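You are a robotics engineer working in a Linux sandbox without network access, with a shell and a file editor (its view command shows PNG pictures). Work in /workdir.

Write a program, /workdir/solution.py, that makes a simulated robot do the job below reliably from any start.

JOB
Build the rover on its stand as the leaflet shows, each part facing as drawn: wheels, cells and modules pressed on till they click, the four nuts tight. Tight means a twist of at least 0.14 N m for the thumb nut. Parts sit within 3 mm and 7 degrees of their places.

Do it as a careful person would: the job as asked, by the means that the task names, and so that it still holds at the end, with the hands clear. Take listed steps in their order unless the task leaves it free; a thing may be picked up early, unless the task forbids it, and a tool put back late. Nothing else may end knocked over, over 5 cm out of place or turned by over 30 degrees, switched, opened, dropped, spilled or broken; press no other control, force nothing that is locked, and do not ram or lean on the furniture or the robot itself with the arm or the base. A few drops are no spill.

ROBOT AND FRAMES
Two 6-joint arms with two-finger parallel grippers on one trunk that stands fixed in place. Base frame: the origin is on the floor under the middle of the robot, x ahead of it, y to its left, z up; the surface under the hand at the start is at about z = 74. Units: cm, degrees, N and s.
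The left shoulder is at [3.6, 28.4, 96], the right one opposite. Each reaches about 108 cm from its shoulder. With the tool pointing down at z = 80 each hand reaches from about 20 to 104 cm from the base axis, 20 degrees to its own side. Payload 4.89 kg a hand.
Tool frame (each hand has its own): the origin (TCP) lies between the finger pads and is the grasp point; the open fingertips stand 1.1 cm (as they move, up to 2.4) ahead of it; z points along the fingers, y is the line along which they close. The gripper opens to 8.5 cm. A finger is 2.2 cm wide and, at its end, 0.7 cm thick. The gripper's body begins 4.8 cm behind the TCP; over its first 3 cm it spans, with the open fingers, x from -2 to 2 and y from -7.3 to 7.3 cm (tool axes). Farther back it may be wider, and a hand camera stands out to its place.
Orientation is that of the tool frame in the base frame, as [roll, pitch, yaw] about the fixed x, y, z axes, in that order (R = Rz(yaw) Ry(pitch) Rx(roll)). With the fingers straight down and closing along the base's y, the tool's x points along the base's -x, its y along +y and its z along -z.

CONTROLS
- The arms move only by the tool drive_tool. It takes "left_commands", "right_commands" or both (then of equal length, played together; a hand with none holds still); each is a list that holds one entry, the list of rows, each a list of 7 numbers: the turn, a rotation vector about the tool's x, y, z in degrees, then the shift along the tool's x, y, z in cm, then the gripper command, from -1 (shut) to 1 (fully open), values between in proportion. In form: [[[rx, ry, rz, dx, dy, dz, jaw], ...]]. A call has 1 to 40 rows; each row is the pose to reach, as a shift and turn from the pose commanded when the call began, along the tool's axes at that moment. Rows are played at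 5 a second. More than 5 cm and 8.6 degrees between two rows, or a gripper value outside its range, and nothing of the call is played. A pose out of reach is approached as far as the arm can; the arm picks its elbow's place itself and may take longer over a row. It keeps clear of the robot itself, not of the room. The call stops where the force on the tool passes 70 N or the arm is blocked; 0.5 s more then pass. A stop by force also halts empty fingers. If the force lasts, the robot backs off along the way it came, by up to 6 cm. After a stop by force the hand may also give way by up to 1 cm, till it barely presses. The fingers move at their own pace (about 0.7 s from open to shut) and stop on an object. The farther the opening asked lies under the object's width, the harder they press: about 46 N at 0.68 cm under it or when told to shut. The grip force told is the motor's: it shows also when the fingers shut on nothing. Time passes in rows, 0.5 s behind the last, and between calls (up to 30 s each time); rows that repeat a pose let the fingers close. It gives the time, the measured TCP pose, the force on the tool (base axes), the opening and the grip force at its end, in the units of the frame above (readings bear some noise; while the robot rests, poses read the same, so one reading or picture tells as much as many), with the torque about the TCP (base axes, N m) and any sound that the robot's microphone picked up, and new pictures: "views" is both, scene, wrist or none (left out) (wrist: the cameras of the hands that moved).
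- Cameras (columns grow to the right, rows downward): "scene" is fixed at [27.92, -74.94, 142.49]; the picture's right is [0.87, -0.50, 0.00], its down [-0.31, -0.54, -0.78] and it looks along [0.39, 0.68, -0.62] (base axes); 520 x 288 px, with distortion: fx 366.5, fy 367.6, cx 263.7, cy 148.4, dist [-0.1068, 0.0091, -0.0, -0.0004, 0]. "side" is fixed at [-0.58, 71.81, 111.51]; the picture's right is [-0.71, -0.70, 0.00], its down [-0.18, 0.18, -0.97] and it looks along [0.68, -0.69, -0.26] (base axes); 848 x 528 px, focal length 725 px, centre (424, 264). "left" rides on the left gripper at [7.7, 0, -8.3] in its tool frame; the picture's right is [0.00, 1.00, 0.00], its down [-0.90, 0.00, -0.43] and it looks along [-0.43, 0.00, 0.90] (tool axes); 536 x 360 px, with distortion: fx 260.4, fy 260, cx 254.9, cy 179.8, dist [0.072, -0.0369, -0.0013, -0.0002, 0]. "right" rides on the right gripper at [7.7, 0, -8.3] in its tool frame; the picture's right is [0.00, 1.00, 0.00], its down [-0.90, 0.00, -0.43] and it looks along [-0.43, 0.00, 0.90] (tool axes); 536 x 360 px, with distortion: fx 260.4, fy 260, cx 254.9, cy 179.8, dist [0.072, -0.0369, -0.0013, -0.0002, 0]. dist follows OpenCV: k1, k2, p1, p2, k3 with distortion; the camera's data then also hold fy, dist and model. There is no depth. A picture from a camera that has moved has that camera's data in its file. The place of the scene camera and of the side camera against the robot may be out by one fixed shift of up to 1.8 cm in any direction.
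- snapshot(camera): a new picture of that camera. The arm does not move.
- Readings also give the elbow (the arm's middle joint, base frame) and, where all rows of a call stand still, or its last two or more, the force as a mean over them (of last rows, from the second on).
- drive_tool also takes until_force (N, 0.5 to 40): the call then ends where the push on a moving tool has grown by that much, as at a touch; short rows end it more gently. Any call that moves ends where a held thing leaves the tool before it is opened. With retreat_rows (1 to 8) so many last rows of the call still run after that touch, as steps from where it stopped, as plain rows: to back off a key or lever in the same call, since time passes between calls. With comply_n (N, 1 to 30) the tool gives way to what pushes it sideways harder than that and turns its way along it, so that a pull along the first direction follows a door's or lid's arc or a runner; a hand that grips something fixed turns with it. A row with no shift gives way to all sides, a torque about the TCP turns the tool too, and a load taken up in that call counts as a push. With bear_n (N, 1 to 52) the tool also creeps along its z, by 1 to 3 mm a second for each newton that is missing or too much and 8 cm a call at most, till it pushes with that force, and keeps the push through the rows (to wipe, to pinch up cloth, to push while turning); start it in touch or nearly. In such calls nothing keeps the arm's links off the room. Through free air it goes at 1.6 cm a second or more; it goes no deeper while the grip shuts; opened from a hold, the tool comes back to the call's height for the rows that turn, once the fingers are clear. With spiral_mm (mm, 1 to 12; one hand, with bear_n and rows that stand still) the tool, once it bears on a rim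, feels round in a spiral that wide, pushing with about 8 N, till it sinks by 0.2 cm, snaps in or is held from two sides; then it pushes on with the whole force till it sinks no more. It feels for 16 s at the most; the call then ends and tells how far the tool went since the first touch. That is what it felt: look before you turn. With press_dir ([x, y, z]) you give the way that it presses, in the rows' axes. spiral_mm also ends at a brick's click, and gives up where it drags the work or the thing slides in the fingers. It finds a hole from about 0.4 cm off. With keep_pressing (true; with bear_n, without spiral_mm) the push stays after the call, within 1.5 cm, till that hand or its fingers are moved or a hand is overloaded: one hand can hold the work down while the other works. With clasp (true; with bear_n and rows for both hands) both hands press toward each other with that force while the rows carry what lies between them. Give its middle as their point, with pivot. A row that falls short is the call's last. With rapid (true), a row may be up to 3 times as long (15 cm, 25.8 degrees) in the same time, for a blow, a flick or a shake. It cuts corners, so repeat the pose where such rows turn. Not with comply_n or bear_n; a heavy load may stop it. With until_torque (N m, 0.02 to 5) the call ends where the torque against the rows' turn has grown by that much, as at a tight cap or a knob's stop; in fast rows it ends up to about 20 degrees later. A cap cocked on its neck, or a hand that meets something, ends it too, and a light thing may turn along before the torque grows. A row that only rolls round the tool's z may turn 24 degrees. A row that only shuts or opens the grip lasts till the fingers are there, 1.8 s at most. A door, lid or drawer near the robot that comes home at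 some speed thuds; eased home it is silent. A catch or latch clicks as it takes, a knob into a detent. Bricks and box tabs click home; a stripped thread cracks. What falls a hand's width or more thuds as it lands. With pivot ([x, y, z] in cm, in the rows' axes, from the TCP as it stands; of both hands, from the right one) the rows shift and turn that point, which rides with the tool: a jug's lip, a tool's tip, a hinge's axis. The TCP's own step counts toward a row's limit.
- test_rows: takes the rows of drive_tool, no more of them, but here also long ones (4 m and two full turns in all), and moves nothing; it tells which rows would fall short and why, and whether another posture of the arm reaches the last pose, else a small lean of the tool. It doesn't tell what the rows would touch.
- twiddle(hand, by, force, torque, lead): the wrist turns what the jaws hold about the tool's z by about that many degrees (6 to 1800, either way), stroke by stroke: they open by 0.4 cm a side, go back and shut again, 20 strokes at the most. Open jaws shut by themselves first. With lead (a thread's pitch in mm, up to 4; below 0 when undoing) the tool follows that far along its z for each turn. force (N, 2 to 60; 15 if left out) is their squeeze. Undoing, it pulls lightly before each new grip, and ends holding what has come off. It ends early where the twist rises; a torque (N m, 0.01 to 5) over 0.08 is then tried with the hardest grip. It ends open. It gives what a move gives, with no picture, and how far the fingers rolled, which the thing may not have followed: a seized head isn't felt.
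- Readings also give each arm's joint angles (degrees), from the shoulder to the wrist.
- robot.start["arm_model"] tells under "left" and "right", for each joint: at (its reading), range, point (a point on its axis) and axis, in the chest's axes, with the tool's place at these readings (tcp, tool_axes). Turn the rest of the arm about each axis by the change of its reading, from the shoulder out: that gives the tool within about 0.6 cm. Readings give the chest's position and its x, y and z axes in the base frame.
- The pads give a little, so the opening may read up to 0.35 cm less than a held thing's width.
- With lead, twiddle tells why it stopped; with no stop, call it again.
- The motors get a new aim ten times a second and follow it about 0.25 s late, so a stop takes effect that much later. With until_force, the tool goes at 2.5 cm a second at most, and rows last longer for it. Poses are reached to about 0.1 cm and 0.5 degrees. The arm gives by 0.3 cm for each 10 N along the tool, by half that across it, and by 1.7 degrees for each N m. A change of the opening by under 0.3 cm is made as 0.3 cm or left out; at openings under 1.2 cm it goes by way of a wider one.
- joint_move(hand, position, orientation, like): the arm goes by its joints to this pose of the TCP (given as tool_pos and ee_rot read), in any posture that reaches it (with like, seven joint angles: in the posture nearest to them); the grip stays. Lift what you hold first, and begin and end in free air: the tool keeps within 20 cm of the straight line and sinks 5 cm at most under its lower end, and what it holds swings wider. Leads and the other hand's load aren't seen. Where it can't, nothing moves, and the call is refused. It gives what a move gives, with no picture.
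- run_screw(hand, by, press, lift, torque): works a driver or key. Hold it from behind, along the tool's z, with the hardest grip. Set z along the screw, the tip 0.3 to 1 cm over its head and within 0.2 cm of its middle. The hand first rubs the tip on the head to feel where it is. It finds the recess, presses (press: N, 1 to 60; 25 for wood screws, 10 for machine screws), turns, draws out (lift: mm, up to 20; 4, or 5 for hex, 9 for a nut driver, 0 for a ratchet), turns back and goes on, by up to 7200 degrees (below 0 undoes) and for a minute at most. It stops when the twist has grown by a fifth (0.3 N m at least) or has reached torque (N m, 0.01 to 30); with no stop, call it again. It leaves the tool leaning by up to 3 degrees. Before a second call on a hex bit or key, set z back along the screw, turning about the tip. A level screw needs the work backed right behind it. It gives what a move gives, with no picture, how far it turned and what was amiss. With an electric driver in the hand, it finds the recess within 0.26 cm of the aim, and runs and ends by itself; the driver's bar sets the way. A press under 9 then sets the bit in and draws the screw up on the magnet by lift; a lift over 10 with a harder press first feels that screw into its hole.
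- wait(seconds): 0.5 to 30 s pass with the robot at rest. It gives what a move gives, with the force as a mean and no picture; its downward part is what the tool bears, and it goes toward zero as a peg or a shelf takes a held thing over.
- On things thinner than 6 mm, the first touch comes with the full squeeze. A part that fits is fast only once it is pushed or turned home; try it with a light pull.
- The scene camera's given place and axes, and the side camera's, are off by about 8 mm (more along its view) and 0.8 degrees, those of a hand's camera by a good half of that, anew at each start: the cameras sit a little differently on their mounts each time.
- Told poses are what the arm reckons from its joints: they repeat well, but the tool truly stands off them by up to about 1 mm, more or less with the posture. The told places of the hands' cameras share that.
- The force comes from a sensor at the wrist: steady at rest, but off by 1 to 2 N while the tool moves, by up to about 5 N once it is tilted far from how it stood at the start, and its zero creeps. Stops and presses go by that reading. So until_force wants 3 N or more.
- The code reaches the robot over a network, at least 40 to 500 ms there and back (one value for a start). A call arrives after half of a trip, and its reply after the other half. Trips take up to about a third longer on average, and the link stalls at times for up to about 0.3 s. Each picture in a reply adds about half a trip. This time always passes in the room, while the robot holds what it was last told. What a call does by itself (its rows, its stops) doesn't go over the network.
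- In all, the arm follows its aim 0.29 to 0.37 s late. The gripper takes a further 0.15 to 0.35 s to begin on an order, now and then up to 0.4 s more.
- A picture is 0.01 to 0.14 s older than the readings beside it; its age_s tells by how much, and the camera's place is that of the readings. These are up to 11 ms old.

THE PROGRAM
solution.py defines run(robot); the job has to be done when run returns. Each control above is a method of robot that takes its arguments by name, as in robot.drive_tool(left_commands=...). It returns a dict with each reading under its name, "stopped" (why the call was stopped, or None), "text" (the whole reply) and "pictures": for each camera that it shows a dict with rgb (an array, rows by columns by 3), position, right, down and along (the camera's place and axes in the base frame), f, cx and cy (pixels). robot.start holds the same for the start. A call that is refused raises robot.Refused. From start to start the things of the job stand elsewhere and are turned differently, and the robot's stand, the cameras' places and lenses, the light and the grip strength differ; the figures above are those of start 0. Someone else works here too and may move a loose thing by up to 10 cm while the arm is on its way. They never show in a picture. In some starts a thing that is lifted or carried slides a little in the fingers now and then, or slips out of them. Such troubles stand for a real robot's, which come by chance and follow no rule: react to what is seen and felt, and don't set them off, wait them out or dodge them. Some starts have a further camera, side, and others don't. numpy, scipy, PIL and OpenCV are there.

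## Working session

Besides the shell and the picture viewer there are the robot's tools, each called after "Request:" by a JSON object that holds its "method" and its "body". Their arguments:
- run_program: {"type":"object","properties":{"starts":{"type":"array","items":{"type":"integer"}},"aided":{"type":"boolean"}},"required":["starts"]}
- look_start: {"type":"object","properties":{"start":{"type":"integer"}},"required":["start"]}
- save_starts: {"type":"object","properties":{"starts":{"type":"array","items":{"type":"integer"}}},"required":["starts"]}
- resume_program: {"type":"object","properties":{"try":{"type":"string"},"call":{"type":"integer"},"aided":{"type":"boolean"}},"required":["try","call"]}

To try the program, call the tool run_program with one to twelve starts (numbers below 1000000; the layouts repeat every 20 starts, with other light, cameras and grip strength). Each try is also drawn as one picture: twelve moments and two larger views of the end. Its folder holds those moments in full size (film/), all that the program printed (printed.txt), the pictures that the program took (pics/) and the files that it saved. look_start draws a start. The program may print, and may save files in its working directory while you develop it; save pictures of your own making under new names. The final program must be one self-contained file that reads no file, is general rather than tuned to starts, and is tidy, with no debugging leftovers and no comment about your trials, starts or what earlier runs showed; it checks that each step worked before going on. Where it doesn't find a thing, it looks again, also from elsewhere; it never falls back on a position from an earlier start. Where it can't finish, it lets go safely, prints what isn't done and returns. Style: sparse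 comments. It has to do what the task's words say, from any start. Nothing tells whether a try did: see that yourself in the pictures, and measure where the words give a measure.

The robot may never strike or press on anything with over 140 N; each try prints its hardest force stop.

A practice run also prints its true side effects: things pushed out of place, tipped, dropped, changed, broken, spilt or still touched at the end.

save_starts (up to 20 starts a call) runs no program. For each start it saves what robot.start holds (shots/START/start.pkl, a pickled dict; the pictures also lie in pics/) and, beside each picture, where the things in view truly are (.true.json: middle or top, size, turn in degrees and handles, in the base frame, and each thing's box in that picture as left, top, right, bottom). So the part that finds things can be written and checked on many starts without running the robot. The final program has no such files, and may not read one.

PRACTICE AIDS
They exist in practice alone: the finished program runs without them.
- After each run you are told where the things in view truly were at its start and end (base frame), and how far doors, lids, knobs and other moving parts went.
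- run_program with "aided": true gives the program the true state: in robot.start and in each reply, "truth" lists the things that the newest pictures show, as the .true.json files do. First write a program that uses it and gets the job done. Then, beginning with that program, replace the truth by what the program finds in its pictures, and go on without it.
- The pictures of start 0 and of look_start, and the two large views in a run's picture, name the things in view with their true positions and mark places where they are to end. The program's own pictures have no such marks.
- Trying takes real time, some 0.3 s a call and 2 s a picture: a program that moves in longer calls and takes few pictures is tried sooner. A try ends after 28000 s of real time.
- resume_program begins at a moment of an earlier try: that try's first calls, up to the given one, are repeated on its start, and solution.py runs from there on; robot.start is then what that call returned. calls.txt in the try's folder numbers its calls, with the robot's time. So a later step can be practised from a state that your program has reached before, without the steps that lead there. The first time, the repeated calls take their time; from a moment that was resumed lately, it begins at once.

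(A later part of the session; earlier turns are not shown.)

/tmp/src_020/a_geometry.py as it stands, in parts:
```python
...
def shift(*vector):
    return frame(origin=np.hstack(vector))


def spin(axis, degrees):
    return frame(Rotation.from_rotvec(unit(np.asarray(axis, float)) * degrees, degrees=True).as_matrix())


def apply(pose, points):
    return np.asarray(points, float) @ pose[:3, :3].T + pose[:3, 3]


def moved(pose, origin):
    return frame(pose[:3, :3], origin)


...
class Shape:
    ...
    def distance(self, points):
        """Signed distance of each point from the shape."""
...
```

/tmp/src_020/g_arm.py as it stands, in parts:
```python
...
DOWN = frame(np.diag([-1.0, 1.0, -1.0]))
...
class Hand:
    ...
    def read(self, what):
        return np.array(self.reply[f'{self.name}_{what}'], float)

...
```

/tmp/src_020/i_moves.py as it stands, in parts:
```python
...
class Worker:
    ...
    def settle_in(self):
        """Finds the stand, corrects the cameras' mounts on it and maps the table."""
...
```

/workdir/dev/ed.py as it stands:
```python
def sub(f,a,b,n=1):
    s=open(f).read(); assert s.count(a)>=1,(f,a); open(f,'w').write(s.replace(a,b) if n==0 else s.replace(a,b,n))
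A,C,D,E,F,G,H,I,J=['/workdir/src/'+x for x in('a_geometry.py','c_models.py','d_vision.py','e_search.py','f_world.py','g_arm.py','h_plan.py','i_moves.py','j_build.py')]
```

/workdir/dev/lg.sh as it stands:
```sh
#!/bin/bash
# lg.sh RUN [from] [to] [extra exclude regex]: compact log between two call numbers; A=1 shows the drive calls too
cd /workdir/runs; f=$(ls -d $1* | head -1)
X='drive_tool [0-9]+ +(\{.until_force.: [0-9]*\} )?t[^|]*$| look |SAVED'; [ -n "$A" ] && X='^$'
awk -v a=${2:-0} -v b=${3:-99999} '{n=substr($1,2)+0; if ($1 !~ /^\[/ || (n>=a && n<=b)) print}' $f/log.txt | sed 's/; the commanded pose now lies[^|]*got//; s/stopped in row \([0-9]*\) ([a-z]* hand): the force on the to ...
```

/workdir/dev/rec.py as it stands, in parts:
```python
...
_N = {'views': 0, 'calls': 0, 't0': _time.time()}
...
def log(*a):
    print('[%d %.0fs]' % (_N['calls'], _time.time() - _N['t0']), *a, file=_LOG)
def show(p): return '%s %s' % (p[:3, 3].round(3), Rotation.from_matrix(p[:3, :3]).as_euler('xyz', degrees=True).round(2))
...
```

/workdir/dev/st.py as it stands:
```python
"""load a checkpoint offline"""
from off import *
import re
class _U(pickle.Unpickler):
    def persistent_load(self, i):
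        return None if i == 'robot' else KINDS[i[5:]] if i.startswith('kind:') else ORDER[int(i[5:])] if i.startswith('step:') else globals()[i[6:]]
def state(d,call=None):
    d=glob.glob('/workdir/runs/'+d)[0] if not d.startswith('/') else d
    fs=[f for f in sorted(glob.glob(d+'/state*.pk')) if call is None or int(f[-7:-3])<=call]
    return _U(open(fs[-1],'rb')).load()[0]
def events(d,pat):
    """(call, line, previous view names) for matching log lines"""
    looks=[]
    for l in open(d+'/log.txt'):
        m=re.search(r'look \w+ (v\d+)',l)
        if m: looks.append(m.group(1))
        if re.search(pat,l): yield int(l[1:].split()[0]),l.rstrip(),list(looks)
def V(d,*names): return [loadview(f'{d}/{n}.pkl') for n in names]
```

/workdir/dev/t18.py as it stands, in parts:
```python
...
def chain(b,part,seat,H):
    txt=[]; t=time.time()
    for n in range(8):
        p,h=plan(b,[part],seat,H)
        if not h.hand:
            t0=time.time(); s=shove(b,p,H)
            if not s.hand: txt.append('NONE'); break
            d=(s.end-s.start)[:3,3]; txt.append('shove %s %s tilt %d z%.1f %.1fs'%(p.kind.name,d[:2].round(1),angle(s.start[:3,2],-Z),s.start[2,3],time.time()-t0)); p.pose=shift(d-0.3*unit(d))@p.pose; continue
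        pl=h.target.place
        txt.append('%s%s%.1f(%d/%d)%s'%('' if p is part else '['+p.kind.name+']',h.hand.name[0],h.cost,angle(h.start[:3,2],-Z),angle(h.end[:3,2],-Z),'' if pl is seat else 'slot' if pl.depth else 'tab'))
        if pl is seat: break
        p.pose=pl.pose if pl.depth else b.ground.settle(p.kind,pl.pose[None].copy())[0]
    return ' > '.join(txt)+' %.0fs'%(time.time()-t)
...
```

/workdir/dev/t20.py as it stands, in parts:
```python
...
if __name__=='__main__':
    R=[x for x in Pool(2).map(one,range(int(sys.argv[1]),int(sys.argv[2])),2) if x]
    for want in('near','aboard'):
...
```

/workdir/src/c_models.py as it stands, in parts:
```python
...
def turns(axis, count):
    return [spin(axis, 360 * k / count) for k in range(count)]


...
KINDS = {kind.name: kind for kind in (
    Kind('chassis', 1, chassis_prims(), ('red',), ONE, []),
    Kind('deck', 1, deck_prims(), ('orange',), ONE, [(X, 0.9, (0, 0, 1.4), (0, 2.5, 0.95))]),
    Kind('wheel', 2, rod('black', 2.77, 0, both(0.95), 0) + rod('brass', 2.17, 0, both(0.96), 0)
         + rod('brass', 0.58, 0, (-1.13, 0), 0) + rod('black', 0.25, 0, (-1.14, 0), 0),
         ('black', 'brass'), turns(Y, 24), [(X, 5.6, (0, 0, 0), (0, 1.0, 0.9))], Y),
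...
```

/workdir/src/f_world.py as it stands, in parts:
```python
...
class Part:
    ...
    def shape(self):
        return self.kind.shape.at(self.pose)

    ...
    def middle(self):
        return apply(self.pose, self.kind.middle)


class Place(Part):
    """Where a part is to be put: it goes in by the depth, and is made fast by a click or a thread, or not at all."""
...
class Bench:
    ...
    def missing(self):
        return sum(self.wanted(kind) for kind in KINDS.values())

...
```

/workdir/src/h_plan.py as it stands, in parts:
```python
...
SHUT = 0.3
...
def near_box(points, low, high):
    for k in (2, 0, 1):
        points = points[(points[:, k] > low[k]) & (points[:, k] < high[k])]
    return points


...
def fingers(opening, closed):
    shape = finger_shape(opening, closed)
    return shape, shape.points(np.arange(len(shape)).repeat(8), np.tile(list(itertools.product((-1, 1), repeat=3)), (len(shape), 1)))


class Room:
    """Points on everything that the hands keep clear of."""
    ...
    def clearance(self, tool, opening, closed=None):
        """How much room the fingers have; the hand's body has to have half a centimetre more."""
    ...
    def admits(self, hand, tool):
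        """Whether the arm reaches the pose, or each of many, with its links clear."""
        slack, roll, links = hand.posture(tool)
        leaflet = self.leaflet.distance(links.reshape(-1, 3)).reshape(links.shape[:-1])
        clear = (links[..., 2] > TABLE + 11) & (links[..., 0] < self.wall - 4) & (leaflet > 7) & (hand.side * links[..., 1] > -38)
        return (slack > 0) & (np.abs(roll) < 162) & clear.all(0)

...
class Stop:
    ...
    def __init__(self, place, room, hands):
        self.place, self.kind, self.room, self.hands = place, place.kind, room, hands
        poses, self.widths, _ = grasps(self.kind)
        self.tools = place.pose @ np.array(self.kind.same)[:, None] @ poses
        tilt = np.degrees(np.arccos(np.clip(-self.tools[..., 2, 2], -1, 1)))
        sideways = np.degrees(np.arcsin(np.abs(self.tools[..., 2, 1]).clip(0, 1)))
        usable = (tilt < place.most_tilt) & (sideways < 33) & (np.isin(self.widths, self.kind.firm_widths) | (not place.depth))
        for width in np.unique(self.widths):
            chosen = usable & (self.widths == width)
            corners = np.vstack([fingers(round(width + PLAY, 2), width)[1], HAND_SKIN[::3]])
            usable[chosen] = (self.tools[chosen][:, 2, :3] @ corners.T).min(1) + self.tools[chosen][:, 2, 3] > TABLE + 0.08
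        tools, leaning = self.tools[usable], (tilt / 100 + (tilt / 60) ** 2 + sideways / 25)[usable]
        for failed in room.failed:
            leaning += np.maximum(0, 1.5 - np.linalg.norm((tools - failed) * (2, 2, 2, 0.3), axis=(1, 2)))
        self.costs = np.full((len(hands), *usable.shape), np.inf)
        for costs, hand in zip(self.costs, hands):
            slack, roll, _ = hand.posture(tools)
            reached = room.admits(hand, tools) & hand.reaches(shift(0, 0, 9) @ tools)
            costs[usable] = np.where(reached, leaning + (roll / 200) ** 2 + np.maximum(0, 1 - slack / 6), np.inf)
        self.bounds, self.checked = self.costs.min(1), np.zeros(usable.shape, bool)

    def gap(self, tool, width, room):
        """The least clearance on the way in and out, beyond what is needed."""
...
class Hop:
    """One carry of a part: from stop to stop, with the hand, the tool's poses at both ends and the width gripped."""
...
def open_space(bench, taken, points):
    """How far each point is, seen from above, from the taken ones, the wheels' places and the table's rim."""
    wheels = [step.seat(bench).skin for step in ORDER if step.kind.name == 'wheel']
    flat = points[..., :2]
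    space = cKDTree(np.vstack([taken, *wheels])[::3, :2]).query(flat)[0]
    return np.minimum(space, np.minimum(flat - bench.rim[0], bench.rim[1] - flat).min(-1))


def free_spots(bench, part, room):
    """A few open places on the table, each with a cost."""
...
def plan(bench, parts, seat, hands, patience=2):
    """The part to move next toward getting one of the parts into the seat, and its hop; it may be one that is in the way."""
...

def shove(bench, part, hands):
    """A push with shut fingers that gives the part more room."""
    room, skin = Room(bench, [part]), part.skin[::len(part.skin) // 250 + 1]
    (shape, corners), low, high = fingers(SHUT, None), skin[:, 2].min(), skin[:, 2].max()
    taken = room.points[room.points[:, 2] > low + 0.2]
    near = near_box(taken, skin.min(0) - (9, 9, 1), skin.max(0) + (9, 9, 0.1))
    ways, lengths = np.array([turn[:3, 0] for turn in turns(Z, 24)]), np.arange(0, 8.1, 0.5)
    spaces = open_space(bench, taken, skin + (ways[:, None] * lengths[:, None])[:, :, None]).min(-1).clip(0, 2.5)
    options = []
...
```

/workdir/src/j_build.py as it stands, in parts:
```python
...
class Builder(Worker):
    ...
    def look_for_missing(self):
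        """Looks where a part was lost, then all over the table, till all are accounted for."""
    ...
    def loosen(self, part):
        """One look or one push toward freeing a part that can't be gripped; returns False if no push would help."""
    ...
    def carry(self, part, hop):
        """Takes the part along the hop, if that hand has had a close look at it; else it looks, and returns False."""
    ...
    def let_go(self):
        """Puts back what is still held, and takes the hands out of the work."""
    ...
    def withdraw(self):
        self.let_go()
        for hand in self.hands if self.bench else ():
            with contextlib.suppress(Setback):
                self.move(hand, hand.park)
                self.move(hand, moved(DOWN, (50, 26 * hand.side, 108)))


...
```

```bash
cd /workdir; cat dev/t20.out | head -3; diff -rq src /tmp/src_020; cat dev/build.sh; cat dev/px.py | head -40
```

```text
near 114 shoved 18 bad 26
   18 14 7 spacer [5.5 7.5 1.8] [0. 0. 1.] NONE 20s
   27 8 13 nut [8.6 6.1 1. ] [ 0.  -0.7  0.7] NONE 19s
Files src/c_models.py and /tmp/src_020/c_models.py differ
Files src/f_world.py and /tmp/src_020/f_world.py differ
Files src/h_plan.py and /tmp/src_020/h_plan.py differ
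Files src/j_build.py and /tmp/src_020/j_build.py differ
#!/bin/bash
# usage: build.sh [extra dev files...]
cd /workdir; cat src/[a-z]_*.py "$@" > solution.py; python3 -c "import ast;ast.parse(open('solution.py').read())"
def resume(robot, path):
    _N['robot']=robot; old=load(path); w=Builder.__new__(Builder); w.__dict__.update(old.__dict__); b=w.bench
    for h in w.hands: h.reply=robot.start
    if not b.built or b.built[0].kind.name!='chassis': b.built.insert(0,Part(KINDS['chassis'],b.stand))
    for p in b.loose+b.built: p.seen_by=None; p.views=[]
    return w
def goon(w,steps=None):
    for i in steps or range(len(w.bench.built)-1,len(ORDER)):
        log('==== SEAT',i,ORDER[i].kind.name); w.fill(ORDER[i])
        for p in w.bench.loose+w.bench.built: p.seen_by=None; p.views=[]
        save(w,ORDER[i].kind.name)
```

```bash
cd /workdir/dev; python3 - <<'E'
from ed import *
s=open(H).read(); i=s.index('def shove(')
open(H,'w').write(s[:i]+'''def pushes(bench, part, room):
    """The ways to push a part so that it has more room after, or room enough, each with its length and a cost."""
    skin = part.skin[::len(part.skin) // 250 + 1]
    taken = room.points[room.points[:, 2] > skin[:, 2].min() + 0.2]
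    near = near_box(taken, skin.min(0) - (9, 9, 1), skin.max(0) + (9, 9, 0.1))
    headings, lengths = turns(Z, 24), np.arange(0, 9.1, 0.5)
    moves = np.array(headings)[:, None, :3, 0] * lengths[:, None]
    for heading, along, space in zip(headings, moves, open_space(bench, taken, skin + moves[:, :, None]).min(-1).clip(0, 2.5)):
        gaps = np.minimum.accumulate([part.shape.distance(near - move).min(initial=1) for move in along])
        useful = (gaps > min(gaps[0], 0) - 0.15) & (lengths >= 2) & (space >= min(space[0] + 0.5, 2.5))
        costs = np.where(useful, 0.1 * lengths - space, np.inf)
        if useful.any():
            yield heading, lengths[costs.argmin()], costs.min(), space[0] == 2.5


def shove(bench, part, hands):
    """A push with shut fingers that gives the part more room; one that has room is pushed high up, to tip it."""
    room, skin, options = Room(bench, [part]), part.skin, []
    low, high, tips = skin[:, 2].min(), skin[:, 2].max(), fingers(SHUT, None)[0].skin(0.5)
    for heading, length, cost, tipping in pushes(bench, part, room):
        for turn, tilt, lift, aside in itertools.product(turns(Z, 4), (0, -25, 25, -45, 45, -62, 62), (0.2, 0.45, 0.7), (0, -0.5, 0.5, -1, 1)):
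            height = low + lift * (high - low if tipping else min(high - low, 2.2))
            options.append((cost + abs(tilt) / 60 + abs(lift - tipping) + aside ** 2, heading, length, turn, tilt, height, aside))
    for cost, heading, length, turn, tilt, height, aside in sorted(options, key=lambda option: option[0]):
        way, tool = heading[:3, 0], heading @ turn @ spin(Y, tilt) @ DOWN
        points = apply(tool, tips)
        tip = points[points[:, 2] < points[:, 2].min() + 0.01].mean(0)
        origin = np.r_[part.middle[:2], height] + aside * heading[:3, 1] - tip
        overlap = ((points + origin)[points[:, 2] + origin[2] < high] @ way).max() - (skin @ way).min()
        start = moved(tool, origin - (overlap + 0.3) * way)
        steps = np.arange(0, length + 0.4, 1.0)
        poses = np.array([shift(along * way + rise * Z) @ start for along in (0, length, *steps) for rise in (0, 1.5, 4)])
        if all(gap(start, failed)[0] > 1 for failed in bench.failed) and all(room.clearance(pose, SHUT) > 0.12 for pose in poses):
            for hand in sorted(hands, key=lambda hand: -hand.side * start[1, 3]):
                if room.admits(hand, poses).all():
                    return Hop(cost, hand=hand, start=start, end=shift((length + 0.3) * way) @ start)
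    return Hop()
''')
sub(H,"| (not place.depth))","| (place.host is None))")
sub(H,"""        steps = np.arange(0, length + 0.4, 1.0)
        poses = np.array([shift(along * way + rise * Z) @ start for along in (0, length, *steps) for rise in (0, 1.5, 4)])
""","""        moves = [along * way for along in np.arange(0, length + 0.4, 0.5)] + [along * way + rise * Z for along in (0, length) for rise in (1.5, 4)]
        poses = np.array([shift(move) @ start for move in moves])
""")
E
sed -i 's/Pool(2).map(one,range(int(sys.argv\[1\]),int(sys.argv\[2\])),2)/Pool(2).map(one,list(map(int,sys.argv[1:])) if len(sys.argv)>3 else range(int(sys.argv[1]),int(sys.argv[2])),1)/' t20.py
sed -i 's/for n in range(8):/for n in range(5):/' t18.py
time OMP_NUM_THREADS=1 timeout 570 python3 t20.py 18 27 31 37 40 46 52 56 66 77 137 148 169 194 205 216 215 222 61 143
```

```text
near 18 shoved 7 bad 9
   18 14 7 spacer [5.5 7.5 1.8] [0. 0. 1.] NONE 29s
   37 8 13 nut [ 4.2 -6.1  0.7] [ 0. -0. -1.] NONE 29s
   40 12 13 nut [-5.2  6.1  1. ] [ 0.  -0.7  0.7] NONE 35s
   52 14 11 nut [ 5.8 -5.8  1. ] [-0. -1. -0.] NONE 30s
   66 14 17 sonar [-8.7 -2.5  0.7] [-1.  0. -0.] NONE 27s
   148 8 12 nut [ 5.5 -6.8  1. ] [ 0.  -0.7  0.7] NONE 27s
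   169 14 9 spacer [-4.  -7.2  1.8] [0. 0. 1.] NONE 23s
   194 14 16 driver [-1.6 -5.6  0.9] [1. 0. 0.] NONE 20s
   222 11 7 spacer [-0.8  6.   0.7] [ 0. -1.  0.] NONE 17s
aboard 2 shoved 0 bad 2
   61 11 7 spacer [-8.4 -2.1  3.3] [ 0. -1. -0.] NONE 24s
   143 14 7 spacer [-1.  -5.3  4.4] [0. 0. 1.] NONE 17s
real	3m35.684s
user	6m58.863s
sys	0m1.220s
```

```bash
cd /workdir/dev; cat > x1.py <<'E'


def force(w, name, make, near=None):
    """moves one loose part of the kind to the pose make(spot)"""
    b = w.bench; kind = KINDS[name]; goal = None
    for _ in range(16):
        try:
            if b.missing(): w.look_for_missing()
            parts = sorted((p for p in b.loose if p.kind is kind), key=lambda p: np.linalg.norm(p.middle - (near if near is not None else b.stand[:3, 3])))
            part = parts[0]; near = part.middle
            if goal is None: goal = make(free_spots(b, part, Room(b, [part]))[0][0])
            seat = Place(kind, goal)
            part, hop = plan(b, [part], seat, w.hands)
            if not hop.hand:
                if not w.loosen(part): log('FORCE no plan', name); return near
                continue
            if w.carry(part, hop):
                near = hop.target.place.middle
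                if hop.target.place is seat: log('FORCED', name, show(goal)); return near
        except Setback as s:
            log('SETBACK', s); w.let_go()
    return near


def relook(w, name, near):
    b = w.bench
    for p in list(b.loose):
        if p.kind.name == name and np.linalg.norm(p.middle - near) < 3: b.loose.remove(p)
    w.lost = near; w.look_for_missing()
    log('RELOOK', [(p.kind.name, show(p.pose)) for p in b.loose if p.kind.name == name and np.linalg.norm(p.middle - near) < 6])


def run(robot):
    _N['robot'] = robot; w = Builder(robot)
    try:
        w.settle_in(); b = w.bench
        at = force(w, 'spacer', lambda s: shift(s + 0.7 * Z) @ spin(Z, 30) @ spin(Y, 90)); relook(w, 'spacer', at)
        at = force(w, 'spacer', lambda s: shift(s + 1.8 * Z), at); relook(w, 'spacer', at)
        at = force(w, 'nut', lambda s: shift(s + 1.75 * Z) @ spin(X, 180)); relook(w, 'nut', at)
        at = force(w, 'nut', lambda s: shift(s + 0.4 * Z), at); relook(w, 'nut', at)
        for name in ('driver', 'sonar', 'motor', 'cell'):
            part = next(p for p in b.loose if p.kind.name == name)
            for _ in range(3):
                try:
                    part = min((p for p in b.loose if p.kind.name == name), key=lambda p: np.linalg.norm(p.middle - part.middle))
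                    w.loosen(part)
                    if w.lost is not None: w.look_for_missing(); break
                except Setback as s:
                    log('SETBACK', s); w.let_go(); w.look_for_missing()
            log('AFTER', [(p.kind.name, show(p.pose)) for p in b.loose if p.kind.name == name])
    except BaseException: log(_tb.format_exc()); raise
    finally: w.withdraw()
E
cd ..; dev/build.sh dev/rec.py dev/x1.py; cp -r src /tmp/src_021
```

```text
(no output)
```

Request:
{"method": "run_program", "body": {"starts": [1,17]}}

```text
start 1: the program ran to its end; ended at 733 s after 315 calls; force stops 0; side effects: none; picture: runs/021_start1/film.png
truly, at the start (base frame, cm): rover motor middle [47.4, 18.9, 75.2], turned -14.0 degrees; rover motor middle [45.8, -9.1, 75.2], turned 155.0 degrees; deck spacer middle [44.6, 9.5, 75.8], turned 155.0 degrees; deck spacer middle [40.5, 9.1, 75.8], turned -122.0 degrees; deck spacer middle [76.4, 31.0, 75.8], turned 95.0 degrees; deck spacer middle [48.9, 13.0, 75.8], turned -114.0 degrees; rover deck middle [71.5, -33.5, 75.4], turned -80.0 degrees; rover wheel middle [46.2, 26.4, 77.2], turned 0.0 degrees; rover wheel middle [46.2, -20.4, 77.2], turned 180.0 degrees; rover cell middle [58.1, 42.1, 74.9], turned 139.0 degrees; rover cell middle [67.4, 14.7, 74.9], turned -22.0 degrees; thumb nut middle [53.8, -34.0, 74.6], turned 171.0 degrees; thumb nut middle [44.8, -0.5, 74.6], turned -3.0 degrees; thumb nut middle [53.2, -6.7, 74.6], turned -87.0 degrees; thumb nut middle [62.6, -47.4, 74.6], turned -97.0 degrees; control board middle [76.6, 17.6, 75.2], turned 7.0 degrees
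truly, at the end (base frame, cm): rover motor middle [46.5, 18.7, 75.2], turned -26.0 degrees; rover motor middle [45.8, -9.1, 75.2], turned 155.0 degrees; deck spacer middle [44.6, 9.5, 75.8], turned 155.0 degrees; deck spacer middle [40.5, 9.1, 75.8], turned -122.0 degrees; deck spacer middle [76.4, 31.0, 75.8], turned 95.0 degrees; deck spacer middle [52.0, 35.5, 75.8], turned -98.0 degrees; rover deck middle [71.5, -33.5, 75.4], turned -80.0 degrees; rover wheel middle [46.2, 26.4, 77.2], turned 0.0 degrees; rover wheel middle [46.2, -20.4, 77.2], turned 180.0 degrees; rover cell middle [58.1, 42.1, 74.9], turned 139.0 degrees; rover cell middle [66.9, 13.0, 74.9], turned -21.0 degrees; thumb nut middle [53.8, -34.0, 74.6], turned 171.0 degrees; thumb nut middle [44.8, -0.5, 74.6], turned -3.0 degrees; thumb nut middle [45.9, -30.4, 74.6], turned 94.0 degrees; thumb nut middle [62.6, -47.4, 74.6], turned -97.0 degrees; control board middle [76.6, 17.6, 75.2], turned 7.0 degrees
solution.py:2212: UserWarning: Gimbal lock detected. Setting third angle to zero since it is not possible to uniquely determine all angles.
  at = force(w, 'spacer', lambda s: shift(s + 0.7 * Z) @ spin(Z, 30) @ spin(Y, 90)); relook(w, 'spacer', at)

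start 17: the program ran to its end; ended at 1565 s after 864 calls; force stops 0; side effects: rover nut1 on the floor; picture: runs/021_start17/film.png
truly, at the start (base frame, cm): rover motor middle [47.9, 22.8, 75.2], turned 10.0 degrees; rover motor middle [47.6, 1.5, 75.2], turned 168.0 degrees; deck spacer middle [64.4, 38.0, 75.8], turned -27.0 degrees; deck spacer middle [73.0, 17.3, 75.8], turned -66.0 degrees; deck spacer middle [84.7, 41.0, 75.8], turned 61.0 degrees; deck spacer middle [73.2, 25.2, 75.8], turned 169.0 degrees; rover deck middle [83.7, -26.1, 75.4], turned 12.0 degrees; rover wheel middle [51.2, 31.4, 77.2], turned 0.0 degrees; rover wheel middle [51.2, -15.4, 77.2], turned 180.0 degrees; rover cell middle [75.5, 32.4, 74.9], turned 64.0 degrees; rover cell middle [50.7, 43.8, 74.9], turned 95.0 degrees; thumb nut middle [50.8, 13.9, 74.6], turned -166.0 degrees; thumb nut middle [69.0, -1.2, 74.6], turned -60.0 degrees; thumb nut middle [77.6, -1.3, 74.6], turned -102.0 degrees; thumb nut middle [52.1, -6.0, 74.6], turned 118.0 degrees; control board middle [79.1, 16.8, 75.2], turned 109.0 degrees
truly, at the end (base frame, cm): rover motor middle [48.2, 23.6, 75.2], turned 3.0 degrees; rover motor middle [47.6, 1.5, 75.2], turned 168.0 degrees; deck spacer middle [64.4, 38.0, 75.8], turned -27.0 degrees; deck spacer middle [73.5, 43.5, 75.8], turned 82.0 degrees; deck spacer middle [84.7, 41.0, 75.8], turned 61.0 degrees; deck spacer middle [73.2, 25.2, 75.8], turned 169.0 degrees; rover deck middle [83.7, -26.1, 75.4], turned 12.0 degrees; rover wheel middle [51.2, 31.4, 77.2], turned 0.0 degrees; rover wheel middle [51.2, -15.4, 77.2], turned 180.0 degrees; rover cell middle [76.4, 32.2, 74.9], turned 66.0 degrees; rover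 cell middle [50.7, 43.8, 74.9], turned 95.0 degrees; thumb nut middle [50.8, 13.9, 74.6], turned -166.0 degrees; thumb nut middle [65.3, -57.9, 0.6], turned 168.0 degrees; thumb nut middle [69.1, -25.6, 74.6], turned 104.0 degrees; thumb nut middle [52.1, -6.0, 74.6], turned 118.0 degrees; control board middle [79.1, 16.8, 75.2], turned 109.0 degrees
solution.py:2212: UserWarning: Gimbal lock detected. Setting third angle to zero since it is not possible to uniquely determine all angles.
  at = force(w, 'spacer', lambda s: shift(s + 0.7 * Z) @ spin(Z, 30) @ spin(Y, 90)); relook(w, 'spacer', at)
```

```bash
cd /workdir; X='left -?[0-9]|realign|regrasp|at grasp|bore'; W=210 dev/lg.sh 021_start1/ 0 9999 "$X" | head -80
```

```text
awk: fatal: cannot open file `021_start1/calls.txt/log.txt' for reading: Not a directory
```

```bash
cd /workdir; X='left -?[0-9]|realign|regrasp|at grasp|bore|hold |review'; W=210 dev/lg.sh 021_start17 0 330 "$X" | head -60
```

```text
[46] inspected spacer d[-0.023 0.018 0.048] r[0.07 0.39 -0.] [73.012 17.361 75.786] [-0.01 -0. 0.] [2.92 0.33 0.]
[60] FORCED spacer [73.469 43.52 74.641] [-30. 90. 0.]
[69] LOOKED; missing []
[69] RELOOK [('spacer', '[73.494 43.372 74.59] [-89.69 0. 120.2]')]
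[73] inspected spacer d[-0.041 -0.019 0.084] r[0.16 -0.27 0.15] [73.453 43.352 74.673] [-90. 0. 120.35] [2.94 0.58 0.]
[86] FORCED spacer [73.469 43.52 75.741] [0. 0. 0.]
[95] LOOKED; missing []
[95] RELOOK [('spacer', '[73.557 43.566 75.674] [0.77 -1.88 -0.03]')]
[95] plan nut [69.074 -1.262 73.918] [-1.96 -1.67 0.06] right 3.68 [70.046 -2.219 76.62] [-179.61 -57.43 134.7] -> [67.617 -26.901 76.931] [180. 30. -135.] layover
[100] inspected nut d[-0.041 0.026 0.08] r[1.96 1.66 -0.03] [69.033 -1.236 73.998] [-0. -0.01 0.] [2.67 0.59 0.69]
[100] plan nut [69.033 -1.236 73.998] [-0. -0.01 0.] right 3.64 [67.958 -1.856 76.674] [-180. 45. -150.] -> [70.484 -24.04 76.688] [-180. -45. -135.] layover
[113] plan nut [68.574 -25.931 75.314] [-90.04 60.22 -44.99] right 3.13 [68.096 -26.419 76.985] [179.74 29.98 -135.08] -> [70.219 -26.666 76.392] [-180. -60. 135.] layover
[117] inspected nut d[0.346 -0.078 -0.258] r[-42.42 -42.75 0.29] [68.921 -26.009 75.055] [-90. -0. -44.65] [2.78 0.37 0.83]
[117] plan nut [68.921 -26.009 75.055] [-90. -0. -44.65] right 4.0 [68.435 -26.501 76.739] [-180. 30. -134.65] -> [70.227 -26.674 76.399] [-180. -60. 135.] layover
[124] r drive_tool 20 t257 [68.74 -26.58 84.09] F [-1.3 -0.5 0.9] T [-0.05 -0.16 -0.14] w 0.0 g 36.9 | stopped in row 4 (right hand): the held thing left the tool; the commanded pose is now the measured one
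[124] SETBACK the right hand stopped in row 4 (right hand): the held thing left the tool
[126] r drive_tool 7 t262 [69.51 -27.67 88.36] F [-1.5 0. 0.3] T [-0.06 -0.2 -0.16] w 1.0 g 0.0 | heard: thud
[173] LOOKED; missing ['nut']
[173] plan nut [77.609 -1.263 73.902] [-2.14 -0.57 0.02] right 3.01 [77.967 -2.596 76.596] [-179.99 -57.78 105.] -> [67.617 -26.901 76.931] [180. 30. -135.] layover
[177] inspected nut d[-0.015 0.037 0.098] r[2.13 0.57 -0.01] [77.595 -1.226 74.] [-0.01 -0. 0.] [2.7 0.61 0.6]
[215] LOOKED; missing ['nut']
[215] plan nut [77.595 -1.226 74.] [-0.01 -0. 0.] right 3.1 [77.978 -2.658 76.638] [180. -59.99 105.] -> [67.617 -26.901 76.931] [180. 30. -135.] layover
[266] LOOKED; missing ['nut']
[266] plan nut [69.457 -25.041 75.341] [-90.04 -15.18 135.07] right 3.62 [69.943 -24.561 77.013] [-179.79 29.96 45.16] -> [70.219 -26.666 76.392] [-180. -60. 135.] layover
[270] inspected nut d[0.363 -0.437 -0.28] r[-10.93 -10.53 -1.91] [69.82 -25.478 75.061] [-90. 0. 133.14] [2.84 0.36 0.85]
[308] LOOKED; missing ['nut']
[308] plan nut [69.82 -25.478 75.061] [-90. 0. 133.14] right 4.48 [70.325 -25.006 76.744] [180. 30. 43.14] -> [70.227 -26.674 76.399] [-180. -60. 135.] layover
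[321] FORCED nut [69.037 -25.484 75.708] [180. 0. 0.]
```

```bash
cd /workdir; X='left -?[0-9]|realign|regrasp|at grasp|bore|hold |LOOKED'; W=200 dev/lg.sh 021_start17 322 9999 "$X" | head -60; sed -i 's#f=$(ls -d $1\* | head -1)#f=$(ls -d $1 2>/dev/null || ls -d $1* | head -1)#' dev/lg.sh;  W=200 dev/lg.sh 021_start1 0 9999 "$X" | head -70
```

```text
[368] RELOOK [('nut', '[69.139 -25.555 75.263] [177.34 -1.11 0.05]')]
[406] plan nut [69.139 -25.555 75.263] [177.34 -1.11 0.05] right 3.72 [69.861 -26.789 76.374] [-179.31 -57.14 119.44] -> [67.855 -24.305 76.931] [180. 30. 135.] layover
[410] inspected nut d[0.003 -0.028 0.024] r[2.64 1.1 -0.03] [69.142 -25.583 75.287] [179.98 -0. 0.] [2.65 0.59 0.72]
[448] plan nut [69.142 -25.583 75.287] [179.98 -0. 0.] right 3.67 [70.19 -26.631 76.325] [-179.98 -59.99 134.98] -> [67.855 -24.305 76.931] [180. 30. 135.] layover
[456] review d[0.024 0.005 -0.07] r[-0.02 0.19 -0.03] aside 0.024 0.23 0.32
[482] shove nut [68.588 -25.084 75.41] [90.08 -44.91 44.89] right -1.03 [70.351 -27.536 77.93] [180. 25. 45.] -> [67.664 -24.849 77.93] [180. 25. 45.]
[487] SETBACK the nut is not where it was
[535] plan nut [70.227 -25.782 75.031] [-88.92 -0. 43.69] right 3.54 [68.943 -24.437 76.962] [180. 28.92 133.69] -> [70.378 -26.825 76.253] [180. -60. 135.] layover
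[539] inspected nut d[-1.1 1.18 0.028] r[-1.18 1.17 -177.28] [69.128 -24.601 75.059] [-90. 0. -133.6] [2.82 0.38 0.87]
[577] plan nut [69.128 -24.601 75.059] [-90. 0. -133.6] right 3.26 [70.926 -26.314 76.55] [180. -60. 136.4] -> [67.546 -25.484 76.841] [180. 30. 180.] layover
[585] review d[-0.025 0.006 -0.015] r[0.02 -0.67 -0.01] aside 0.027 0.37 0.21
[590] FORCED nut [69.037 -25.484 74.358] [0. 0. 0.]
[637] RELOOK [('nut', '[69.121 -25.684 73.926] [-2.98 0.58 -0.03]')]
[642] inspected driver d[0.043 0.002 -0.026] r[-0.54 -1.82 0.37] [55.95 -0.42 74.782] [-3.26 -81.5 101.91] [2.52 0.57 0.49]
[694] AFTER [('driver', '[56.541 -1.808 74.745] [-3.14 -80.8 116.25]')]
[699] inspected sonar d[-0.015 0.012 0.056] r[-0.68 0.11 -0.] [56.957 23.158 75.185] [177.83 -89.96 -118.98] [2.9 0.69 0.51]
[750] AFTER [('sonar', '[56.242 20.757 75.098] [-147.22 -89.65 -157.42]')]
[754] inspected motor d[0.015 -0.014 -0.037] r[3.89 -0.51 -0.11] [47.894 21.997 75.115] [0.04 -0. 2.35] [2.78 0.44 0.86]
[805] AFTER [('motor', '[47.594 2.348 75.085] [179.5 -0.15 -3.39]'), ('motor', '[48.151 22.868 75.127] [-2.41 0.33 -5.65]')]
[809] inspected cell d[0.016 -0.031 0.001] r[-0.02 0.01 -0.07] [75.499 32.398 74.889] [0.01 0. 154.18] [2.96 0.65 0.5]
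[860] AFTER [('cell', '[50.636 43.807 74.899] [0.04 0. -174.9]'), ('cell', '[76.347 32.256 74.85] [0.02 0. 156.4]')]
[46] inspected spacer d[-0.053 0.018 0.011] r[-0.64 0.73 0.] [48.867 13.112 75.801] [0.01 0. 0.] [2.55 0.36 0.]
[54] review d[-0.013 0.001 -0.067] r[0. 1.28 -0.] aside 0.052 0.2 0.44
[59] FORCED spacer [51.995 35.505 74.68] [-30. 90. 0.]
[68] RELOOK [('spacer', '[51.904 35.614 74.629] [-91.07 0. -59.54]')]
[72] inspected spacer d[-0.047 -0.009 0.063] r[0.54 -0.93 -0.19] [51.857 35.605 74.691] [-89.99 -0. -59.73] [2.91 0.43 0.]
[80] review d[0.077 0.008 -0.122] r[0.09 -1.4 -0.05] aside 0.018 0.61 0.28
[85] FORCED spacer [51.995 35.505 75.78] [0. 0. 0.]
[94] RELOOK [('spacer', '[52.058 35.542 75.741] [0.32 -0.57 -0.]')]
[99] inspected nut d[-0.041 -0.174 -0.122] r[-8.77 3.41 0.26] [53.251 -6.646 74.006] [-0.01 -0. 0.] [2.71 0.63 0.71]
[100] l drive_tool 10 t211 [52. -7.42 82.54] F [1. 0. 3.] T [-0.21 0.37 0.12] w 3.6 g 0.2 | left hand out of reach, approached as far as the arm can: row 9 (row 9: the arm would meet the robot's body;
[100] SETBACK the left hand falls short
[101] plan nut [53.251 -6.646 74.006] [-0.01 -0. 0.] right 3.61 [52.177 -7.266 76.683] [-179.99 45. -149.99] -> [47.457 -31.944 76.688] [-180. -45. 135.] layover
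[106] inspected nut d[0.015 0.192 -0.031] r[9.64 -2.42 -0.2] [53.266 -6.454 73.975] [9.64 -2.4 -0.41] [2.6 0.33 0.91]
[106] plan nut [53.266 -6.454 73.975] [9.64 -2.4 -0.41] right 0.6 [53.138 -6.956 76.933] [179.83 9.93 -105.22] -> [46.013 -30.494 77.014] [180. 0. 180.] layover
[110] SETBACK the grip missed
[112] plan nut [53.229 -6.676 74.01] [-0.98 -0.59 -0.3] right 3.8 [53.48 -7.695 76.739] [-179.64 28.9 -75.13] -> [47.48 -31.966 76.55] [-180. -60. 135.] layover
[116] SETBACK the nut is not where it was
[117] plan nut [45.368 -5.089 74.006] [-2.41 -1.09 0.05] right 0.53 [45.312 -4.967 76.917] [-178.32 -2.04 -105.01] -> [46.013 -30.494 76.924] [180. 0. 180.] layover
[121] inspected nut d[-0.071 0.133 -0.052] r[5.66 2.35 0.02] [45.297 -4.956 73.954] [3.26 1.26 0.07] [2.68 0.46 0.77]
[121] plan nut [45.297 -4.956 73.954] [3.26 1.26 0.07] right 0.56 [45.361 -5.122 76.862] [177.94 2.82 -105.01] -> [46.013 -30.494 76.924] [180. 0. 180.] layover
[129] review d[0.074 0.003 -0.033] r[0.03 -2.68 0.] aside 0.065 0.27 0.42
[134] plan nut [46.01 -30.496 74.021] [0.02 -0.08 -74.8] right 3.2 [47.443 -30.872 76.66] [-179.88 -59.95 165.09] -> [44.007 -30.494 76.931] [180. 30. 180.] layover
[138] inspected nut d[-0.047 0.022 -0.023] r[0.03 0.08 74.8] [45.963 -30.474 73.998] [-0.01 -0.01 0.] [2.63 0.62 0.65]
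[138] plan nut [45.963 -30.474 73.998] [-0.01 -0.01 0.] right 3.2 [47.446 -30.473 76.636] [-179.98 -59.99 179.98] -> [44.007 -30.494 76.931] [180. 30. 180.] layover
[146] review d[0.055 0.002 -0.162] r[0.01 -2.85 0.02] aside 0.031 0.27 0.38
[151] plan nut [46.647 -30.517 75.348] [-147.58 -89.84 147.83] right 3.09 [47.753 -30.51 76.453] [-179.83 -59.86 -179.89] -> [44.949 -30.211 76.893] [-180. 30. 165.] layover
[155] inspected nut d[1.076 -0.086 -1.343] r[-0.14 90.13 -0.28] [47.724 -30.602 74.006] [-0.01 -0. 0.] [2.67 0.66 0.59]
[155] plan nut [47.724 -30.602 74.006] [-0.01 -0. 0.] right 3.2 [49.207 -30.602 76.644] [-179.97 -60. 179.98] -> [44.007 -30.494 76.931] [180. 30. 180.] layover
[163] review d[0.038 0.011 -0.221] r[0.03 -1.62 0.04] aside 0.093 0.32 0.36
[168] plan nut [46.692 -30.501 75.323] [17.97 -89.72 -18.05] right 3.19 [47.806 -30.504 76.42] [179.82 -60.27 -179.93] -> [44.949 -30.211 76.893] [180. 30. 165.] layover
[172] inspected nut d[0.106 -0.224 -0.26] r[-90.08 1.48 -1.33] [46.798 -30.725 75.063] [-89.99 0. 87.94] [2.75 0.49 0.63]
[172] plan nut [46.798 -30.725 75.063] [-89.99 0. 87.94] right 4.52 [47.556 -30.752 76.621] [-180. -45.01 177.94] -> [45.234 -31.846 76.543] [-180. 45. -120.] layover
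[180] review d[-0.02 0.001 -0.031] r[-0.03 -3.63 0.03] aside 0.039 0.34 0.25
[185] FORCED nut [46.013 -30.496 75.785] [180. 0. 0.]
[194] RELOOK [('nut', '[45.997 -30.455 75.282] [178.1 -1.39 0.05]')]
[194] plan nut [45.997 -30.455 75.282] [178.1 -1.39 0.05] right 3.79 [46.713 -31.704 76.38] [179.53 -57.66 120.43] -> [44.343 -30.498 76.931] [-180. 30. -180.] layover
[198] inspected nut d[0.023 -0.012 0.002] r[1.9 1.4 -0.02] [46.02 -30.467 75.284] [179.99 0. -0.] [2.61 0.61 0.72]
[198] plan nut [46.02 -30.467 75.284] [179.99 0. -0.] right 3.82 [47.503 -30.467 76.322] [-179.99 -60. 179.99] -> [44.343 -30.498 76.931] [-180. 30. -180.] layover
[206] review d[0.095 0.005 -0.136] r[-0.02 -3. -0.04] aside 0.041 0.3 0.43
[211] plan nut [45.38 -30.521 75.357] [-128.65 -89.89 -51.41] right 2.76 [48.001 -30.526 76.405] [179.83 -60.07 -179.91] -> [44.998 -30.224 77.055] [180. 30. 165.] layover
[215] inspected nut d[-0.014 0.472 -0.3] r[89.91 0.78 0.89] [45.366 -30.05 75.058] [-90. 0. -88.87] [2.78 0.37 0.84]
[215] plan nut [45.366 -30.05 75.058] [-90. 0. -88.87] right 2.95 [47.849 -30.001 76.549] [-180. -60. -178.87] -> [44.572 -30.11 76.918] [180. 30. 165.] layover
[223] review d[0.05 0.004 -0.034] r[0.05 2.4 -0.03] aside 0.010 0.38 0.34
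[228] FORCED nut [46.013 -30.496 74.435] [0. 0. 0.]
[237] RELOOK [('nut', '[45.972 -30.453 73.963] [-1.71 -0.62 0.02]')]
[242] inspected driver d[0.033 0.005 0.01] r[-1.2 0.63 -0.01] [45.832 5.516 74.827] [-6.35 80.12 -118.39] [2.67 0.47 0.]
[255] AFTER [('driver', '[43.874 5.341 74.864] [15.08 88.23 -87.28]')]
[255] shove sonar [75.258 -17.272 75.204] [-146.62 -89.19 126.46] right -2.1 [72.108 -20.11 76.716] [-180. 0. -120.] -> [73.258 -18.119 76.716] [-180. 0. -120.]
[260] inspected sonar d[-0.016 0.038 -0.001] r[0.64 0.44 0.18] [75.242 -17.234 75.203] [175.05 -89.96 164.97] [2.82 0.63 0.]
[260] shove sonar [75.242 -17.234 75.203] [175.05 -89.96 164.97] right -2.1 [72.087 -20.078 76.743] [-180. 0. -120.] -> [73.237 -18.086 76.743] [-180. 0. -120.]
[273] AFTER [('sonar', '[76.236 -16.016 75.177] [-178.35 -88.86 148.36]')]
[273] shove motor [47.074 18.234 75.164] [-0.56 0.7 -21.98] right -2.0 [51.825 18.37 78.027] [180. 0. -0.] -> [49.525 18.37 78.027] [180. 0. -0.]
[279] inspected motor d[0.015 -0.055 -0.039] r[0.25 -0.86 -1.03] [47.089 18.179 75.125] [0.01 0. -23.01] [2.74 0.38 0.94]
[279] shove motor [47.089 18.179 75.125] [0.01 0. -23.01] right -2.0 [51.831 18.316 77.959] [180. 0. -0.] -> [49.531 18.316 77.959] [180. 0. -0.]
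[294] AFTER [('motor', '[46.07 -8.324 75.171] [179.46 -0.45 -17.17]'), ('motor', '[46.049 18.083 75.139] [-1.4 0.22 -34.63]')]
[298] inspected cell d[-0.005 0.018 -0.032] r[-0.18 -0.45 -0.06] [67.403 14.798 74.885] [0. 0. 68.34] [2.92 0.59 0.52]
[311] AFTER [('cell', '[58.102 42.184 74.903] [-0.28 0. -131.19]'), ('cell', '[66.947 13.06 74.881] [-0.31 0. 68.62]')]
```

```bash
cd /workdir && wc -l src/*.py && cat dev/build.sh
```

```text
   233 src/a_geometry.py
    24 src/b_colours.py
   196 src/c_models.py
   172 src/d_vision.py
   209 src/e_search.py
   263 src/f_world.py
   173 src/g_arm.py
   297 src/h_plan.py
   174 src/i_moves.py
   369 src/j_build.py
  2110 total
#!/bin/bash
# usage: build.sh [extra dev files...]
cd /workdir; cat src/[a-z]_*.py "$@" > solution.py; python3 -c "import ast;ast.parse(open('solution.py').read())"
```

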